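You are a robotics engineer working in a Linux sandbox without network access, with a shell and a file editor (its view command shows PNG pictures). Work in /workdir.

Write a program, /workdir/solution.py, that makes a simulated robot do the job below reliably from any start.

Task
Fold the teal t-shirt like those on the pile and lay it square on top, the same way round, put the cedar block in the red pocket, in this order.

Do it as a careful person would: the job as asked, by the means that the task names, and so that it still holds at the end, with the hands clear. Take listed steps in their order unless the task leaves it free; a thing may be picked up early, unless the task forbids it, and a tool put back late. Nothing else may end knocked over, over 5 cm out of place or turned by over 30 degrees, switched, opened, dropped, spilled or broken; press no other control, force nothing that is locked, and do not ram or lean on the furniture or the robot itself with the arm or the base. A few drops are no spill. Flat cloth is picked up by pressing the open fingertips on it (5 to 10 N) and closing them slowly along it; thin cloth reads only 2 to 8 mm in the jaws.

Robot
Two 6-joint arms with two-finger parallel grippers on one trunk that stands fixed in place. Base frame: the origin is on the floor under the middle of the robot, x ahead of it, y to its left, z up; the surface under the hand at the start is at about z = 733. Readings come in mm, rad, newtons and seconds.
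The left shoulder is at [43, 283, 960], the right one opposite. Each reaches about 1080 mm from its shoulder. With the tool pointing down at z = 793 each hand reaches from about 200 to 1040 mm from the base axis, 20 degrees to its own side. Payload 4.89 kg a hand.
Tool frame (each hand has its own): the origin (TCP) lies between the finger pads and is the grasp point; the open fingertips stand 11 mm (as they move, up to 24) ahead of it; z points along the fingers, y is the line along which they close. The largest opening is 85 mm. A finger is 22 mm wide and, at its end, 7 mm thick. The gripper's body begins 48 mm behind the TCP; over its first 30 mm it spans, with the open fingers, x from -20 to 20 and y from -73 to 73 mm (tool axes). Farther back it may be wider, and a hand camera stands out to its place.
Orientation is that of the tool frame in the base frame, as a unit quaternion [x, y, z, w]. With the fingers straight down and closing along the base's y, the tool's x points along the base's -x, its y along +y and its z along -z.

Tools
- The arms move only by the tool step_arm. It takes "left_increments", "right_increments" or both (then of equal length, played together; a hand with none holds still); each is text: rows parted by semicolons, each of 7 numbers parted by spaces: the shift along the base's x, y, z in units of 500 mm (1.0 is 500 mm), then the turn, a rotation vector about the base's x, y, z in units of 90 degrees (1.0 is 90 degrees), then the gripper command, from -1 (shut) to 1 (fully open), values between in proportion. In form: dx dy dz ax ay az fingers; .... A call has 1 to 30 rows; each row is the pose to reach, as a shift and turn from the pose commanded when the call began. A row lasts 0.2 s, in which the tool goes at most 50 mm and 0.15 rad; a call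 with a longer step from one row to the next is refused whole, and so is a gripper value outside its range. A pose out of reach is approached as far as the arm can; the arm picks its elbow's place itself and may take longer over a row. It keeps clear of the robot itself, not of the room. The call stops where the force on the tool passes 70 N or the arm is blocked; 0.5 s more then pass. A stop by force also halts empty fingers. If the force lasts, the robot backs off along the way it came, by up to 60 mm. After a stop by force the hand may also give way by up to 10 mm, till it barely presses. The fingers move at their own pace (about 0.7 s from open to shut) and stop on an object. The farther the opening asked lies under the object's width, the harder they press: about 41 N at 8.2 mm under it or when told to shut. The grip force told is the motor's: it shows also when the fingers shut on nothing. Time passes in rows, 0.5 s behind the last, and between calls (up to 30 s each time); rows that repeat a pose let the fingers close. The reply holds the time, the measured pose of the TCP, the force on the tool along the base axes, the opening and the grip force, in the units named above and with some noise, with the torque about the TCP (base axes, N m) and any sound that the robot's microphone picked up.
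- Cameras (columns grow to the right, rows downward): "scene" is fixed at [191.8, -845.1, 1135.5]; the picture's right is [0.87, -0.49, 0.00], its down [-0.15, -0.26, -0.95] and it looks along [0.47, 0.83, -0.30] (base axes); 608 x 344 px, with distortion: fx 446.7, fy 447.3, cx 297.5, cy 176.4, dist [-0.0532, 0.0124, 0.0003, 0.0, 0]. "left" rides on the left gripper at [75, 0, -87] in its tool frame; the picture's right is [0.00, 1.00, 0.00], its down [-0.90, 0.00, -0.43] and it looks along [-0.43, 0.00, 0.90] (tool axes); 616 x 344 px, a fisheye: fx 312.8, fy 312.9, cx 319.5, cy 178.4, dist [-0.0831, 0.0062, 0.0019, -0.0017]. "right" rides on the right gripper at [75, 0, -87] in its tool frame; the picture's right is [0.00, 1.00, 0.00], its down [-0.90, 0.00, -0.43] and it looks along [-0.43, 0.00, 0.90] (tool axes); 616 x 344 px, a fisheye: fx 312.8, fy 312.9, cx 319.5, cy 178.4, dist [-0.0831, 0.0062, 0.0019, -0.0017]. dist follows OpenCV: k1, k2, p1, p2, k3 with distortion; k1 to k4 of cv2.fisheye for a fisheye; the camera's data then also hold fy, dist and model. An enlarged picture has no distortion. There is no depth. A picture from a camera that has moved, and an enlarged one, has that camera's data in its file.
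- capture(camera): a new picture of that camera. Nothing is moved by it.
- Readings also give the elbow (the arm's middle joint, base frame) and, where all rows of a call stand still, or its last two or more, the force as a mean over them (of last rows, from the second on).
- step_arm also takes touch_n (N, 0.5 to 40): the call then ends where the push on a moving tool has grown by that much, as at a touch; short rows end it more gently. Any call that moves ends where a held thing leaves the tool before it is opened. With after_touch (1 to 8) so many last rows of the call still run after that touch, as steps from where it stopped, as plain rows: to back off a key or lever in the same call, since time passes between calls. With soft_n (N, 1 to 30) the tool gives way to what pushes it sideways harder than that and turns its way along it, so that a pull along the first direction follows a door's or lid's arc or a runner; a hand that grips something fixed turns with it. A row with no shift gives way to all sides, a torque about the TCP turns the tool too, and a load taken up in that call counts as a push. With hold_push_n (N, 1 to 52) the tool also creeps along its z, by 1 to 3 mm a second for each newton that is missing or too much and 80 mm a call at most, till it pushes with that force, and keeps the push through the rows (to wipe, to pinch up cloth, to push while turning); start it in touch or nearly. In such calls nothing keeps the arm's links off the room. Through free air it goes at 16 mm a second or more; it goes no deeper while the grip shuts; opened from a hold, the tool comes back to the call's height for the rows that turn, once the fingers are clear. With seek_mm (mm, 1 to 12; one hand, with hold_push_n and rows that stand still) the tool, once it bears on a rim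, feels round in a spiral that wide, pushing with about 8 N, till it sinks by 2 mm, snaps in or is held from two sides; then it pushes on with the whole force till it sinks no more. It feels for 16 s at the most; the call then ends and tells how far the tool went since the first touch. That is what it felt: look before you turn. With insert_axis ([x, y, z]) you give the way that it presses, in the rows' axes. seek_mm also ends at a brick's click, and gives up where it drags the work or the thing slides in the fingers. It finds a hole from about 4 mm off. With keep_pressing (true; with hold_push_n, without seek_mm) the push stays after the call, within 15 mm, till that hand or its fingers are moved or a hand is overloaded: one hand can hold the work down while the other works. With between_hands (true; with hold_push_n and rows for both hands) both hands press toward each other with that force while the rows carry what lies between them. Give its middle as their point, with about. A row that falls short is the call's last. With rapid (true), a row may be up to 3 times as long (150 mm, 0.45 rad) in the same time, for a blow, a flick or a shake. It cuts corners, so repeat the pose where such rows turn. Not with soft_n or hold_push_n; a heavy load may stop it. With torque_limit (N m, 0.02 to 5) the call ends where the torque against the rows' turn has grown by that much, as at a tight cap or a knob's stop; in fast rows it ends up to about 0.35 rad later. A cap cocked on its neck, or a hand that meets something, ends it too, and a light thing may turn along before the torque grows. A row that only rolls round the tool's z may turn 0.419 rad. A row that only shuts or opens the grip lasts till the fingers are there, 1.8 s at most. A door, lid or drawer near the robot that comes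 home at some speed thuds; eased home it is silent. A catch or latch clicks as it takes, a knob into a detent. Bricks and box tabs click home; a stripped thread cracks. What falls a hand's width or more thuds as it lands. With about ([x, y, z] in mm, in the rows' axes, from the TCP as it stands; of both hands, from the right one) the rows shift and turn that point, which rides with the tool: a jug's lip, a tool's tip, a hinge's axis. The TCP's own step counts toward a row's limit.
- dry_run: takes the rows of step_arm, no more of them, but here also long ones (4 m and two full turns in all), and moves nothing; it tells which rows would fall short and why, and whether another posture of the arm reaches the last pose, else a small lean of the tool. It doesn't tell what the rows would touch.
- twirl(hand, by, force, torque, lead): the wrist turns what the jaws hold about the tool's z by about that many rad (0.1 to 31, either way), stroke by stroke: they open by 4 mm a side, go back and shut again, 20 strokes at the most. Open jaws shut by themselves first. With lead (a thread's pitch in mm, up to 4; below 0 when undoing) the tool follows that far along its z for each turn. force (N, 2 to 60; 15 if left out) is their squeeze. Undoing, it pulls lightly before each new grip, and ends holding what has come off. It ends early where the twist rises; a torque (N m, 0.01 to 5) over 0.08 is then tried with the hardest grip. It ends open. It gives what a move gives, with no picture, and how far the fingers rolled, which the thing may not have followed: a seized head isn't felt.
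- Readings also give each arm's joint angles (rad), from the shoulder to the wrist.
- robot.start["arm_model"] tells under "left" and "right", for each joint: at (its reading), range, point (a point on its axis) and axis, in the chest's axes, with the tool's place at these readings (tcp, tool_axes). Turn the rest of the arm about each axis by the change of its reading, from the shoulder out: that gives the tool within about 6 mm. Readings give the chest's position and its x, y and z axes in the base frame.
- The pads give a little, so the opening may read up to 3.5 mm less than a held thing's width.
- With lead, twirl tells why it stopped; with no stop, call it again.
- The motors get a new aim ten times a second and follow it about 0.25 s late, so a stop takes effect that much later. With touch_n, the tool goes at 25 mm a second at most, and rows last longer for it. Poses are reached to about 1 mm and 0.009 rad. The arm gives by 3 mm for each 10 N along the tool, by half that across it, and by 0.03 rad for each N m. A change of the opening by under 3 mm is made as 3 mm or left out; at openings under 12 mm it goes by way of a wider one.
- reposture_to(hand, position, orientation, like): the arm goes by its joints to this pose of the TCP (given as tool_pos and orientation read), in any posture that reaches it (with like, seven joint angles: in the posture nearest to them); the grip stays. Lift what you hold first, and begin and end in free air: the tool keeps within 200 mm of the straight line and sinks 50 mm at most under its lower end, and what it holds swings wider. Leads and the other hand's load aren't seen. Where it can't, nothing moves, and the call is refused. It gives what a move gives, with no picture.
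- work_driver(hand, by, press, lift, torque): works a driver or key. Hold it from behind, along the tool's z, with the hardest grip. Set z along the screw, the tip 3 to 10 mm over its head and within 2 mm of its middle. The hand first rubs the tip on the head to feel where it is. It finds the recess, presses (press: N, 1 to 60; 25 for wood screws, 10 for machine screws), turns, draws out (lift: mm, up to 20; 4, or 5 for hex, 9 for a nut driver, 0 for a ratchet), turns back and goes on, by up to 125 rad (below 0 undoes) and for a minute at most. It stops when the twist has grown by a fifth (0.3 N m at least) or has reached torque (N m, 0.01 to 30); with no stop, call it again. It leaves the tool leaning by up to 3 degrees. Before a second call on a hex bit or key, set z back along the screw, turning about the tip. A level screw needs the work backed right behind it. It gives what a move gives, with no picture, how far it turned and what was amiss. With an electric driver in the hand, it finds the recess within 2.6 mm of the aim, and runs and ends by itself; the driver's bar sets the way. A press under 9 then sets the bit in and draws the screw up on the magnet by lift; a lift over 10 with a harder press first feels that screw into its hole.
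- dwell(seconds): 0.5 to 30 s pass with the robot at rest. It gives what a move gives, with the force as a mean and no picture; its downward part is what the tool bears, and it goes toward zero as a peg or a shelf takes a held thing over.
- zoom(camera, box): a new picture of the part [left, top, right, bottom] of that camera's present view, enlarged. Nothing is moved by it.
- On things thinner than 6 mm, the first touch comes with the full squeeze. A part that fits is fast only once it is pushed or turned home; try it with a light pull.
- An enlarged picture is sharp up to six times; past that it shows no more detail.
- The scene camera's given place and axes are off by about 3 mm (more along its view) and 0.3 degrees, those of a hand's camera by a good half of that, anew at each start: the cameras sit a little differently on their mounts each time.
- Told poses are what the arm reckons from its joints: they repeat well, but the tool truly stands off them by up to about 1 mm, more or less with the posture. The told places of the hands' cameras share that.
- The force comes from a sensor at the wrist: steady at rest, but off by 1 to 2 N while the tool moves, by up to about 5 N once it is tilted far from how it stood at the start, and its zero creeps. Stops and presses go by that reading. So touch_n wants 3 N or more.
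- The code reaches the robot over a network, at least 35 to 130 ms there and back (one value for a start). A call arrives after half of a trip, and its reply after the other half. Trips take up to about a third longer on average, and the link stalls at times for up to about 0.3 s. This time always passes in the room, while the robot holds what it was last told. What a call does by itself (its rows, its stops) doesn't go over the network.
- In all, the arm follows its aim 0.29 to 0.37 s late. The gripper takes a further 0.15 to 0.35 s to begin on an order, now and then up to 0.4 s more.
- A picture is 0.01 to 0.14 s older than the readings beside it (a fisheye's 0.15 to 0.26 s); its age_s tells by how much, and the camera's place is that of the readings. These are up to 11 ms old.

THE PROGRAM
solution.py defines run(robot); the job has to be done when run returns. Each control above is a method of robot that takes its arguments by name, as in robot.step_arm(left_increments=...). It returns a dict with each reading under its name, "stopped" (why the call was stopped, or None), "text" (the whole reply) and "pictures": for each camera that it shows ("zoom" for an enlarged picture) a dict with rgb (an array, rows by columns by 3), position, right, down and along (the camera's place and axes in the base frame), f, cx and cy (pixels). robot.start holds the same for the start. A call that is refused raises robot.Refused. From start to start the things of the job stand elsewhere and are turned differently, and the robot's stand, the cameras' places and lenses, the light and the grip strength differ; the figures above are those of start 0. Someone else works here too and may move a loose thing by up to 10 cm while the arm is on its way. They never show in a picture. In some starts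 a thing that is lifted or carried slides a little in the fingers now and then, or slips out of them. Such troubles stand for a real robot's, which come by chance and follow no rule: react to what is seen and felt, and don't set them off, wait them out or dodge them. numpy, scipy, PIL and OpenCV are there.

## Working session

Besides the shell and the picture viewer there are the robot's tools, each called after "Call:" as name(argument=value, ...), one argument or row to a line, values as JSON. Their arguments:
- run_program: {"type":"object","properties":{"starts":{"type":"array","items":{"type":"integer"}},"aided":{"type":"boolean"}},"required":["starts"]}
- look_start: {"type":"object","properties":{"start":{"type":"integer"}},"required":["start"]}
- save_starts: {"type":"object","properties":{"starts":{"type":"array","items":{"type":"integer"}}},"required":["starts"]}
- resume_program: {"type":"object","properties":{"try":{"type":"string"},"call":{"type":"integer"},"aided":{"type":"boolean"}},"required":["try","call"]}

Start 0 reads:
t: 0.0
left_tool_pos: [708.6, 205.7, 972.1]
left_orientation: [0.0, 1.0, 0.0, 0.001]
left_ft_force: [0.0, 0.0, 0.0]
left_moment: [0.0, 0.0, 0.0]
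left_finger_gap: 85.3
left_grasp_force: 0.2
left_joint angles: [0.12, 0.482, 0.0, 1.407, 1.89, 1.571, 0.12]
left_elbow: [255.2, 389.0, 1337.1]
right_tool_pos: [584.0, -359.9, 1022.0]
right_orientation: [0.0, 1.0, 0.0, 0.0]
right_ft_force: [0.0, 0.0, 0.0]
right_moment: [0.0, 0.0, 0.0]
right_finger_gap: 85.3
right_grasp_force: 0.1
right_joint angles: [-0.143, 0.087, 0.0, 1.792, 1.881, 1.571, -0.143]
right_elbow: [98.1, -417.9, 1383.0]
chest position: [0.0, -0.0, 960.0]
chest axes: [[1.0, -0.0003, 0.0], [0.0003, 1.0, 0.0], [0.0, 0.0, 1.0]]
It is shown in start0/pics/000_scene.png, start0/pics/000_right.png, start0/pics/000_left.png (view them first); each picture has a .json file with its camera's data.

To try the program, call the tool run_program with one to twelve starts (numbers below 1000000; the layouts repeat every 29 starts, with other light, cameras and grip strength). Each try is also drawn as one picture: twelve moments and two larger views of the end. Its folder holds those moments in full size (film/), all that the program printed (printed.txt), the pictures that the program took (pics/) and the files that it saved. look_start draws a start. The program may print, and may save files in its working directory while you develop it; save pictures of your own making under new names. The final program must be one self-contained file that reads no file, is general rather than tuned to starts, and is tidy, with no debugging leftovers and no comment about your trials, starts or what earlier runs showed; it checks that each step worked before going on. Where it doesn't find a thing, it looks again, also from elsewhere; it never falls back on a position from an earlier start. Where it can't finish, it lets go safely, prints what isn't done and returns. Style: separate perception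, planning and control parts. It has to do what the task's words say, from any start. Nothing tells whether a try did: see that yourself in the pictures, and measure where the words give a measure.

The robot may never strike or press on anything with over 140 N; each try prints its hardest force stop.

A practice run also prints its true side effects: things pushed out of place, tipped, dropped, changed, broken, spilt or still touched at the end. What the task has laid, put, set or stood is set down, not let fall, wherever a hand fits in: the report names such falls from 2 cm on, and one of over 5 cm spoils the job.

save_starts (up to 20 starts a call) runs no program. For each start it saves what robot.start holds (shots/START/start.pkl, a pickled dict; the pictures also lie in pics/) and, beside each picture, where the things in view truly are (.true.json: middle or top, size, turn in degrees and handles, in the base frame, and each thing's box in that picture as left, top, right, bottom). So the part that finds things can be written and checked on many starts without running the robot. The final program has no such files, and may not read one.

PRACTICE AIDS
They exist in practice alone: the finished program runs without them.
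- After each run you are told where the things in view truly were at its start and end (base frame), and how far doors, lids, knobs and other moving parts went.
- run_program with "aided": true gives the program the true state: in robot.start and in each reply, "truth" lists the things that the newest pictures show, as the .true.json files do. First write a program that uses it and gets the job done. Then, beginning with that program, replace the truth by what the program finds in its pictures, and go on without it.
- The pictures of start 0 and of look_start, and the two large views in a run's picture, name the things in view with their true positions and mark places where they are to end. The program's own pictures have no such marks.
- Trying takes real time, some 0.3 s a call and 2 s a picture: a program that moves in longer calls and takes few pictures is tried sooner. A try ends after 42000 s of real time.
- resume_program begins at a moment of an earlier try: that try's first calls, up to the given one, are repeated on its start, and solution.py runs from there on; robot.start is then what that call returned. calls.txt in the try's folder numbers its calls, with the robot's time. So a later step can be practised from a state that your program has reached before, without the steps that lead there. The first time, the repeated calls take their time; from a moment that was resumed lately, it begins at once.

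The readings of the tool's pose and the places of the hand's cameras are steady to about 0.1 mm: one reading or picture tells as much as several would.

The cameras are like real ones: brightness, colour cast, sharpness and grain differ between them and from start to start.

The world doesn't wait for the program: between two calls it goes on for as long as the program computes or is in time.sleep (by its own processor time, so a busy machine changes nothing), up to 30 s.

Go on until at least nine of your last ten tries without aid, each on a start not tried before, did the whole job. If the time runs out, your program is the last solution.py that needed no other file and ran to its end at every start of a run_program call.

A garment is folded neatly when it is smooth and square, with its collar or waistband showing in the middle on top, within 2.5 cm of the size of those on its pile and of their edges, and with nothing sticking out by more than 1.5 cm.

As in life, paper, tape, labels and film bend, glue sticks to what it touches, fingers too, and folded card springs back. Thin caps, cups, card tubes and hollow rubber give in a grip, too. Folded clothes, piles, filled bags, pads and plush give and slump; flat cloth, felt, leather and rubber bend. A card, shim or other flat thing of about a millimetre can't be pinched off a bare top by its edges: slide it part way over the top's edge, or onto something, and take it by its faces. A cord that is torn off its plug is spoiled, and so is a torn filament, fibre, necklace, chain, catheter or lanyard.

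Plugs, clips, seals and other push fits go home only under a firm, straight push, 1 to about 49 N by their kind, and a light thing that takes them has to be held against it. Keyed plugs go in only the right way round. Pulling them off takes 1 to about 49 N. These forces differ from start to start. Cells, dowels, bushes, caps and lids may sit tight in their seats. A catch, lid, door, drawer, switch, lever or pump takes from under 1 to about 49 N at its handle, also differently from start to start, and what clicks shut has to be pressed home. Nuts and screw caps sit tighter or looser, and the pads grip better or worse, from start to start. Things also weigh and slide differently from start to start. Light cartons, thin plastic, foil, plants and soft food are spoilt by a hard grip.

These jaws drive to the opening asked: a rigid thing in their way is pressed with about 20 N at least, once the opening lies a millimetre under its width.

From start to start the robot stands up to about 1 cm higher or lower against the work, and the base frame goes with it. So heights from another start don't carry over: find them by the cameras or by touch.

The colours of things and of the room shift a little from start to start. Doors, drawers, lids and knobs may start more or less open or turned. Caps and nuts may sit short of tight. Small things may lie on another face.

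```bash
cd /workdir; ls -laR . | head -50; cat start0/pics/*.json; nproc; free -g; python3 -V
```

```text
.:
total 16
drwxr-xr-x  4 agent agent 4096 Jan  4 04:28 .
drwxr-xr-x 22 root  root  4096 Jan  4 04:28 ..
drwxr-xr-x  2 agent agent 4096 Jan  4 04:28 pics
drwxr-xr-x  3 agent agent 4096 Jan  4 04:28 start0

./pics:
total 8
drwxr-xr-x 2 agent agent 4096 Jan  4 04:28 .
drwxr-xr-x 4 agent agent 4096 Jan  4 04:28 ..

./start0:
total 12
drwxr-xr-x 3 agent agent 4096 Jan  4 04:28 .
drwxr-xr-x 4 agent agent 4096 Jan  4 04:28 ..
drwxr-xr-x 2 agent agent 4096 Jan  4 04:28 pics

./start0/pics:
total 900
drwxr-xr-x 2 agent agent   4096 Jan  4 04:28 .
drwxr-xr-x 3 agent agent   4096 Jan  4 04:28 ..
-rw-r--r-- 1 agent agent    271 Jan  1  1970 000_left.json
-rw-r--r-- 1 agent agent 290049 Jan  1  1970 000_left.png
-rw-r--r-- 1 agent agent    268 Jan  1  1970 000_right.json
-rw-r--r-- 1 agent agent 303461 Jan  1  1970 000_right.png
-rw-r--r-- 1 agent agent    272 Jan  1  1970 000_scene.json
-rw-r--r-- 1 agent agent 301986 Jan  1  1970 000_scene.png
{"position": [633.3, 205.9, 1058.8], "right": [0.0007, 1.0, -0.0025], "down": [0.9026, 0.0005, 0.4306], "along": [0.4306, -0.0026, -0.9026], "f": 312.8, "cx": 319.5, "cy": 178.4, "fy": 312.9, "dist": [-0.0831, 0.0062, 0.0019, -0.0017], "model": "fisheye", "age_s": 0.196}{"position": [508.4, -361.0, 1109.5], "right": [0.0002, 1.0, -0.0018], "down": [0.9028, 0.0006, 0.43], "along": [0.43, -0.0016, -0.9028], "f": 312.8, "cx": 319.5, "cy": 178.4, "fy": 312.9, "dist": [-0.0831, 0.0062, 0.0019, -0.0017], "model": "fisheye", "age_s": 0.215}{"position": [191.8, -845.1, 1135.5], "right": [0.8689, -0.4949, 0.0], "down": [-0.1469, -0.2579, -0.9549], "along": [0.4726, 0.8298, -0.2968], "f": 446.7, "cx": 297.5, "cy": 176.4, "fy": 447.3, "dist": [-0.0532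, 0.0124, 0.0003, 0.0, 0], "model": "radial", "age_s": 0.078}2
               total        used        free      shared  buff/cache   available
Mem:               3           0           3           0           0           3
Swap:              0           0           0
Python 3.13.15
```

View /workdir/start0/pics/000_scene.png

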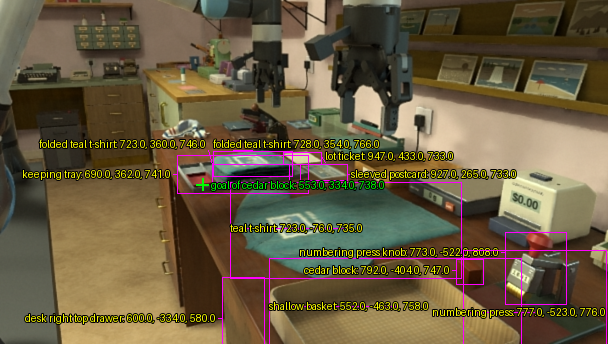

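View /workdir/start0/pics/000_left.png

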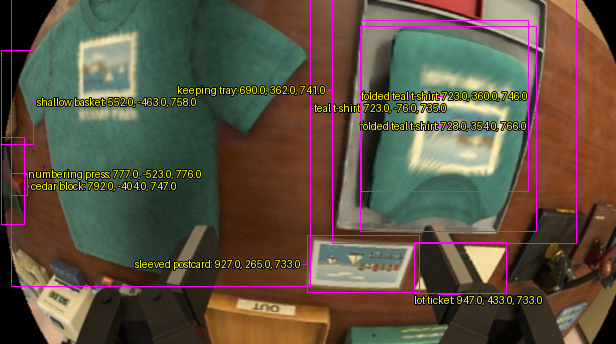

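View /workdir/start0/pics/000_right.png

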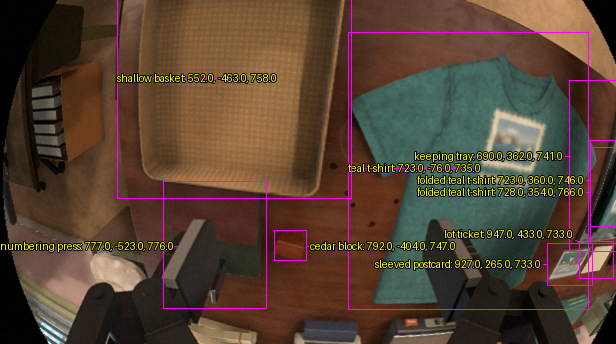

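Call:
save_starts(
  starts=[0,1,2,3,4,5,6,7,8,9,10,11,12,13,14,15,16,17,18,19],
)

```text
shots/0: start.pkl, pics/000_scene.true.json, pics/000_right.true.json, pics/000_left.true.json
shots/1: start.pkl, pics/000_scene.true.json, pics/000_right.true.json, pics/000_left.true.json
shots/2: start.pkl, pics/000_scene.true.json, pics/000_right.true.json, pics/000_left.true.json
shots/3: start.pkl, pics/000_scene.true.json, pics/000_right.true.json, pics/000_left.true.json
shots/4: start.pkl, pics/000_scene.true.json, pics/000_right.true.json, pics/000_left.true.json
shots/5: start.pkl, pics/000_scene.true.json, pics/000_right.true.json, pics/000_left.true.json
shots/6: start.pkl, pics/000_scene.true.json, pics/000_right.true.json, pics/000_left.true.json
shots/7: start.pkl, pics/000_scene.true.json, pics/000_right.true.json, pics/000_left.true.json
shots/8: start.pkl, pics/000_scene.true.json, pics/000_right.true.json, pics/000_left.true.json
shots/9: start.pkl, pics/000_scene.true.json, pics/000_right.true.json, pics/000_left.true.json
shots/10: start.pkl, pics/000_scene.true.json, pics/000_right.true.json, pics/000_left.true.json
shots/11: start.pkl, pics/000_scene.true.json, pics/000_right.true.json, pics/000_left.true.json
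shots/12: start.pkl, pics/000_scene.true.json, pics/000_right.true.json, pics/000_left.true.json
shots/13: start.pkl, pics/000_scene.true.json, pics/000_right.true.json, pics/000_left.true.json
shots/14: start.pkl, pics/000_scene.true.json, pics/000_right.true.json, pics/000_left.true.json
shots/15: start.pkl, pics/000_scene.true.json, pics/000_right.true.json, pics/000_left.true.json
shots/16: start.pkl, pics/000_scene.true.json, pics/000_right.true.json, pics/000_left.true.json
shots/17: start.pkl, pics/000_scene.true.json, pics/000_right.true.json, pics/000_left.true.json
shots/18: start.pkl, pics/000_scene.true.json, pics/000_right.true.json, pics/000_left.true.json
shots/19: start.pkl, pics/000_scene.true.json, pics/000_right.true.json, pics/000_left.true.json
```

Call:
look_start(
  start=1,
)

```text
t: 0.0
left_tool_pos: [533.0, 333.1, 1022.1]
left_orientation: [-0.001, 1.0, 0.0, 0.0]
left_ft_force: [0.0, 0.0, 0.0]
left_moment: [0.0, 0.0, 0.0]
left_finger_gap: 85.2
left_grasp_force: 0.0
left_joint angles: [-0.101, -0.026, 0.0, 1.909, 1.883, 1.571, -0.099]
left_elbow: [50.3, 411.8, 1384.8]
right_tool_pos: [399.3, -588.0, 1034.6]
right_orientation: [0.0, 1.0, 0.0, 0.0]
right_ft_force: [0.0, 0.0, 0.0]
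right_moment: [0.0, 0.0, 0.0]
right_finger_gap: 85.2
right_grasp_force: 0.0
right_joint angles: [-0.82, -0.305, 0.0, 2.105, 1.799, 1.571, -0.822]
right_elbow: [-22.0, -322.1, 1365.0]
chest position: [0.1, -0.0, 960.0]
chest axes: [[1.0, 0.0, 0.0], [0.0, 1.0, 0.0], [0.0, 0.0, 1.0]]
pictures: runs/002_start1/pics/000_scene.png, runs/002_start1/pics/000_right.png, runs/002_start1/pics/000_left.png
```

Call:
save_starts(
  starts=[20,21,22,23,24,25,26,27,28],
)

```text
shots/20: start.pkl, pics/000_scene.true.json, pics/000_right.true.json, pics/000_left.true.json
shots/21: start.pkl, pics/000_scene.true.json, pics/000_right.true.json, pics/000_left.true.json
shots/22: start.pkl, pics/000_scene.true.json, pics/000_right.true.json, pics/000_left.true.json
shots/23: start.pkl, pics/000_scene.true.json, pics/000_right.true.json, pics/000_left.true.json
shots/24: start.pkl, pics/000_scene.true.json, pics/000_right.true.json, pics/000_left.true.json
shots/25: start.pkl, pics/000_scene.true.json, pics/000_right.true.json, pics/000_left.true.json
shots/26: start.pkl, pics/000_scene.true.json, pics/000_right.true.json, pics/000_left.true.json
shots/27: start.pkl, pics/000_scene.true.json, pics/000_right.true.json, pics/000_left.true.json
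shots/28: start.pkl, pics/000_scene.true.json, pics/000_right.true.json, pics/000_left.true.json
```

```bash
cd /workdir; ls shots/0 shots/0/pics; cat shots/0/pics/*.true.json; python3 -c "
import pickle
d=pickle.load(open('shots/0/start.pkl','rb'))
for k,v in d.items():
    if k=='pictures':
        for c,p in v.items(): print(c,{a:(b if a!='rgb' else b.shape) for a,b in p.items()})
    else: print(k,repr(v))
"; pip list 2>/dev/null
```

```text
shots/0:
pics
start.pkl

shots/0/pics:
000_left.json
000_left.png
000_left.true.json
000_right.json
000_right.png
000_right.true.json
000_scene.json
000_scene.png
000_scene.true.json
{"time_s": 0.0, "things": [{"name": "teal t-shirt", "centre": [723.0, -76.0, 735.0], "corners": [[582.0, -314.0, 735.0], [936.0, -265.0, 734.0], [955.0, 29.0, 736.0], [638.0, 187.0, 735.0]], "top_z": 753.0, "own_corners": [[936.0, -265.0, 734.0], [920.0, 31.0, 734.0], [638.0, 187.0, 735.0], [582.0, -314.0, 735.0]], "lies_open": 1.0, "neck": [521.0, -54.0, 734.0], "box": [11, -68, 310, 286]}, {"name": "cedar block", "centre": [792.0, -404.0, 747.0], "size": [26.0, 40.0, 28.0], "yaw": 161.0, "tilt": 0, "foot_top_z": [733.0, 761.0], "box": [11, 173, 27, 195]}, {"name": "red pocket", "top": [553.0, 334.0, 738.0], "size": [104.0, 56.0], "yaw": -95.0}, {"name": "folded teal t-shirt", "centre": [728.0, 354.0, 766.0], "corners": [[610.0, 291.0, 768.0], [810.0, 254.0, 771.0], [823.0, 440.0, 773.0], [620.0, 430.0, 768.0]], "top_z": 777.0, "box": [360, 26, 536, 231]}, {"name": "folded teal t-shirt", "centre": [723.0, 360.0, 746.0], "corners": [[602.0, 302.0, 749.0], [799.0, 258.0, 753.0], [821.0, 441.0, 754.0], [618.0, 440.0, 750.0]], "top_z": 756.0, "box": [361, 20, 528, 191]}, {"name": "keeping tray", "centre": [690.0, 362.0, 741.0], "size": [240.0, 340.0,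 16.0], "yaw": -95.0, "tilt": 0, "foot_top_z": [733.0, 749.0], "box": [332, -63, 576, 243]}, {"name": "shallow basket", "centre": [552.0, -463.0, 758.0], "size": [234.0, 260.0, 50.0], "yaw": -97.0, "tilt": 0, "foot_top_z": [733.0, 783.0], "box": [1, 50, 33, 144]}, {"name": "sleeved postcard", "centre": [927.0, 265.0, 733.0], "size": [150.0, 95.0, 2.0], "yaw": -96.0, "tilt": 0, "foot_top_z": [733.0, 734.0], "box": [307, 235, 419, 292]}, {"name": "numbering press knob", "centre": [773.0, -522.0, 808.0], "handles": [[785.0, -524.0, 868.0]], "moves": "turns", "axis": [-0.12, -0.99, 0.0], "pivot": [839.0, -531.0, 808.0], "now": -0.0, "shut_open": [0.0, 18.0]}, {"name": "numbering press", "centre": [777.0, -523.0, 776.0], "size": [152.0, 165.0, 86.0], "yaw": -97.0, "tilt": 0, "foot_top_z": [733.0, 819.0], "box": [1, 137, 24, 224]}, {"name": "lot ticket", "centre": [947.0, 433.0, 733.0], "size": [140.0, 90.0, 2.0], "yaw": 81.0, "tilt": 180, "foot_top_z": [733.0, 734.0], "box": [414, 242, 506, 293]}, {"name": "desk right top drawer", "centre": [600.0, -334.0, 580.0], "handles": [[396.0, -309.0, 598.0]], "moves": "slides", "axis": [-0.99, 0.12, 0.0], "now": 0.0, "shut_open": [0.0, 360.0]}]}{"time_s": 0.0, "things": [{"name": "teal t-shirt", "centre": [723.0, -76.0, 735.0], "corners": [[582.0, -314.0, 735.0], [936.0, -265.0, 734.0], [955.0, 29.0, 736.0], [638.0, 187.0, 735.0]], "top_z": 753.0, "own_corners": [[936.0, -265.0, 734.0], [920.0, 31.0, 734.0], [638.0, 187.0, 735.0], [582.0, -314.0, 735.0]], "lies_open": 1.0, "neck": [521.0, -54.0, 734.0], "box": [348, 32, 588, 309]}, {"name": "cedar block", "centre": [792.0, -404.0, 747.0], "size": [26.0, 40.0, 28.0], "yaw": 161.0, "tilt": 0, "foot_top_z": [733.0, 761.0], "box": [274, 230, 306, 260]}, {"name": "red pocket", "top": [553.0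, 334.0, 738.0], "size": [104.0, 56.0], "yaw": -95.0}, {"name": "folded teal t-shirt", "centre": [728.0, 354.0, 766.0], "corners": [[610.0, 291.0, 768.0], [810.0, 254.0, 771.0], [823.0, 440.0, 773.0], [620.0, 430.0, 768.0]], "top_z": 777.0, "box": [590, 147, 639, 243]}, {"name": "folded teal t-shirt", "centre": [723.0, 360.0, 746.0], "corners": [[602.0, 302.0, 749.0], [799.0, 258.0, 753.0], [821.0, 441.0, 754.0], [618.0, 440.0, 750.0]], "top_z": 756.0, "box": [590, 140, 639, 226]}, {"name": "keeping tray", "centre": [690.0, 362.0, 741.0], "size": [240.0, 340.0, 16.0], "yaw": -95.0, "tilt": 0, "foot_top_z": [733.0, 749.0], "box": [569, 80, 637, 251]}, {"name": "shallow basket", "centre": [552.0, -463.0, 758.0], "size": [234.0, 260.0, 50.0], "yaw": -97.0, "tilt": 0, "foot_top_z": [733.0, 783.0], "box": [117, -43, 351, 198]}, {"name": "sleeved postcard", "centre": [927.0, 265.0, 733.0], "size": [150.0, 95.0, 2.0], "yaw": -96.0, "tilt": 0, "foot_top_z": [733.0, 734.0], "box": [547, 243, 592, 285]}, {"name": "numbering press knob", "centre": [773.0, -522.0, 808.0], "handles": [[785.0, -524.0, 868.0]], "moves": "turns", "axis": [-0.12, -0.99, 0.0], "pivot": [839.0, -531.0, 808.0], "now": -0.0, "shut_open": [0.0, 18.0]}, {"name": "numbering press", "centre": [777.0, -523.0, 776.0], "size": [152.0, 165.0, 86.0], "yaw": -97.0, "tilt": 0, "foot_top_z": [733.0, 819.0], "box": [163, 181, 266, 308]}, {"name": "lot ticket", "centre": [947.0, 433.0, 733.0], "size": [140.0, 90.0, 2.0], "yaw": 81.0, "tilt": 180, "foot_top_z": [733.0, 734.0], "box": [579, 241, 613, 278]}, {"name": "desk right top drawer", "centre": [600.0, -334.0, 580.0], "handles": [[396.0, -309.0, 598.0]], "moves": "slides", "axis": [-0.99, 0.12, 0.0], "now": 0.0, "shut_open": [0.0, 360.0]}]}{"time_s": 0.0, "things": [{"name":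 "teal t-shirt", "centre": [723.0, -76.0, 735.0], "corners": [[582.0, -314.0, 735.0], [936.0, -265.0, 734.0], [955.0, 29.0, 736.0], [638.0, 187.0, 735.0]], "top_z": 753.0, "own_corners": [[936.0, -265.0, 734.0], [920.0, 31.0, 734.0], [638.0, 187.0, 735.0], [582.0, -314.0, 735.0]], "lies_open": 1.0, "neck": [521.0, -54.0, 734.0], "box": [230, 182, 461, 278]}, {"name": "cedar block", "centre": [792.0, -404.0, 747.0], "size": [26.0, 40.0, 28.0], "yaw": 161.0, "tilt": 0, "foot_top_z": [733.0, 761.0], "box": [456, 259, 483, 284]}, {"name": "red pocket", "top": [553.0, 334.0, 738.0], "size": [104.0, 56.0], "yaw": -95.0}, {"name": "folded teal t-shirt", "centre": [728.0, 354.0, 766.0], "corners": [[610.0, 291.0, 768.0], [810.0, 254.0, 771.0], [823.0, 440.0, 773.0], [620.0, 430.0, 768.0]], "top_z": 777.0, "box": [213, 151, 292, 176]}, {"name": "folded teal t-shirt", "centre": [723.0, 360.0, 746.0], "corners": [[602.0, 302.0, 749.0], [799.0, 258.0, 753.0], [821.0, 441.0, 754.0], [618.0, 440.0, 750.0]], "top_z": 756.0, "box": [212, 164, 289, 182]}, {"name": "keeping tray", "centre": [690.0, 362.0, 741.0], "size": [240.0, 340.0, 16.0], "yaw": -95.0, "tilt": 0, "foot_top_z": [733.0, 749.0], "box": [177, 155, 308, 193]}, {"name": "shallow basket", "centre": [552.0, -463.0, 758.0], "size": [234.0, 260.0, 50.0], "yaw": -97.0, "tilt": 0, "foot_top_z": [733.0, 783.0], "box": [269, 258, 521, 359]}, {"name": "sleeved postcard", "centre": [927.0, 265.0, 733.0], "size": [150.0, 95.0, 2.0], "yaw": -96.0, "tilt": 0, "foot_top_z": [733.0, 734.0], "box": [300, 164, 347, 180]}, {"name": "numbering press knob", "centre": [773.0, -522.0, 808.0], "handles": [[785.0, -524.0, 868.0]], "moves": "turns", "axis": [-0.12, -0.99, 0.0], "pivot": [839.0, -531.0, 808.0], "now": -0.0, "shut_open": [0.0, 18.0],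 "box": [505, 232, 566, 304]}, {"name": "numbering press", "centre": [777.0, -523.0, 776.0], "size": [152.0, 165.0, 86.0], "yaw": -97.0, "tilt": 0, "foot_top_z": [733.0, 819.0], "box": [463, 250, 606, 358]}, {"name": "lot ticket", "centre": [947.0, 433.0, 733.0], "size": [140.0, 90.0, 2.0], "yaw": 81.0, "tilt": 180, "foot_top_z": [733.0, 734.0], "box": [283, 152, 321, 164]}, {"name": "desk right top drawer", "centre": [600.0, -334.0, 580.0], "handles": [[396.0, -309.0, 598.0]], "moves": "slides", "axis": [-0.99, 0.12, 0.0], "now": 0.0, "shut_open": [0.0, 360.0], "box": [222, 277, 264, 359]}]}stopped None
text 't: 0.0\nleft_tool_pos: [708.6, 205.7, 972.1]\nleft_orientation: [0.0, 1.0, 0.0, 0.001]\nleft_ft_force: [0.0, 0.0, 0.0]\nleft_moment: [0.0, 0.0, 0.0]\nleft_finger_gap: 85.3\nleft_grasp_force: 0.2\nleft_joint angles: [0.12, 0.482, 0.0, 1.407, 1.89, 1.571, 0.12]\nleft_elbow: [255.2, 389.0, 1337.1]\nright_tool_pos: [584.0, -359.9, 1022.0]\nright_orientation: [0.0, 1.0, 0.0, 0.0]\nright_ft_force: [0.0, 0.0, 0.0]\nright_moment: [0.0, 0.0, 0.0]\nright_finger_gap: 85.3\nright_grasp_force: 0.1\nright_joint angles: [-0.143, 0.087, 0.0, 1.792, 1.881, 1.571, -0.143]\nright_elbow: [98.1, -417.9, 1383.0]\nchest position: [0.0, -0.0, 960.0]\nchest axes: [[1.0, -0.0003, 0.0], [0.0003, 1.0, 0.0], [0.0, 0.0, 1.0]]'
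t 0.0
left_tool_pos [708.6, 205.7, 972.1]
left_orientation [0.0, 1.0, 0.0, 0.001]
left_ft_force [0.0, 0.0, 0.0]
left_moment [0.0, 0.0, 0.0]
left_finger_gap 85.3
left_grasp_force 0.2
left_joint angles [0.12, 0.482, 0.0, 1.407, 1.89, 1.571, 0.12]
left_elbow [255.2, 389.0, 1337.1]
right_tool_pos [584.0, -359.9, 1022.0]
right_orientation [0.0, 1.0, 0.0, 0.0]
right_ft_force [0.0, 0.0, 0.0]
right_moment [0.0, 0.0, 0.0]
right_finger_gap 85.3
right_grasp_force 0.1
right_joint angles [-0.143, 0.087, 0.0, 1.792, 1.881, 1.571, -0.143]
right_elbow [98.1, -417.9, 1383.0]
chest position [0.0, -0.0, 960.0]
chest axes [[1.0, -0.0003, 0.0], [0.0003, 1.0, 0.0], [0.0, 0.0, 1.0]]
scene {'position': array([ 191.8, -845.1, 1135.5]), 'right': array([ 0.8689, -0.4949,  0.    ]), 'down': array([-0.1469, -0.2579, -0.9549]), 'along': array([ 0.4726,  0.8298, -0.2968]), 'f': 446.7, 'cx': 297.5, 'cy': 176.4, 'fy': 447.3, 'dist': array([-0.0532,  0.0124,  0.0003,  0.    ,  0.    ]), 'model': 'radial', 'age_s': 0.078, 'rgb': (344, 608, 3)}
right {'position': array([ 508.4, -361. , 1109.5]), 'right': array([ 2.0e-04,  1.0e+00, -1.8e-03]), 'down': array([9.028e-01, 6.000e-04, 4.300e-01]), 'along': array([ 0.43  , -0.0016, -0.9028]), 'f': 312.8, 'cx': 319.5, 'cy': 178.4, 'fy': 312.9, 'dist': array([-0.0831,  0.0062,  0.0019, -0.0017]), 'model': 'fisheye', 'age_s': 0.215, 'rgb': (344, 616, 3)}
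left {'position': array([ 633.3,  205.9, 1058.8]), 'right': array([ 7.0e-04,  1.0e+00, -2.5e-03]), 'down': array([9.026e-01, 5.000e-04, 4.306e-01]), 'along': array([ 0.4306, -0.0026, -0.9026]), 'f': 312.8, 'cx': 319.5, 'cy': 178.4, 'fy': 312.9, 'dist': array([-0.0831,  0.0062,  0.0019, -0.0017]), 'model': 'fisheye', 'age_s': 0.196, 'rgb': (344, 616, 3)}
arm_model {'left': {'at': [0.12113, 0.48206, 0.0, 1.40639, 1.88932, 1.57045, 0.12095], 'range': [[-2.96706, 2.96706], [-1.65806, 1.95477], [0.0, 0.0], [0.03491, 2.86234], [-1.15192, 4.76475], [-2.96706, 2.96706], [-3.05433, 3.05433]], 'point': [[60.0, 420.0, 0.0], [43.3, 283.0, 0.0], [43.3, 283.0, 0.0], [254.7, 389.2, 376.6], [624.4, 344.3, 254.2], [609.1, 218.2, 254.2], [708.4, 206.1, 154.2]], 'axis': [[0.0, 0.0, -1.0], [0.1208, 0.9927, 0.0], [0.0, 0.0, 0.0], [0.1208, 0.9927, 0.0], [-0.1208, -0.9927, 0.0], [0.9927, -0.1208, 0.0009], [-0.0009, 0.0004, 1.0]], 'slides': [False, False, False, False, False, False, False], 'tcp': [708.5, 206.0, 12.2], 'tool_axes': [[-1.0, 0.0002, -0.0009], [0.0002, 1.0, -0.0004], [0.0009, -0.0004, -1.0]]}, 'right': {'at': [-0.14259, 0.08727, 0.0, 1.79315, 1.88077, 1.57045, -0.14277], 'range': [[-2.96706, 2.96706], [-1.65806, 1.95477], [0.0, 0.0], [0.03491, 2.86234], [-1.15192, 4.76475], [-2.96706, 2.96706], [-3.05433, 3.05433]], 'point': [[60.0, -420.0, 0.0], [79.6, -283.4, 0.0], [79.6, -283.4, 0.0], [97.7, -418.3, 423.4], [467.3, -471.4, 303.9], [485.3, -345.7, 303.9], [584.3, -359.8, 203.9]], 'axis': [[0.0, 0.0, 1.0], [0.142, 0.9899, 0.0], [0.0, 0.0, 0.0], [0.142, 0.9899, 0.0], [-0.142, -0.9899, 0.0], [-0.9899, 0.142, -0.0003], [0.0004, 0.0002, -1.0]], 'slides': [False, False, False, False, False, False, False], 'tcp': [584.4, -359.8, 61.9], 'tool_axes': [[-1.0, -0.0002, -0.0004], [-0.0002,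 1.0, 0.0002], [0.0004, 0.0002, -1.0]]}}
```

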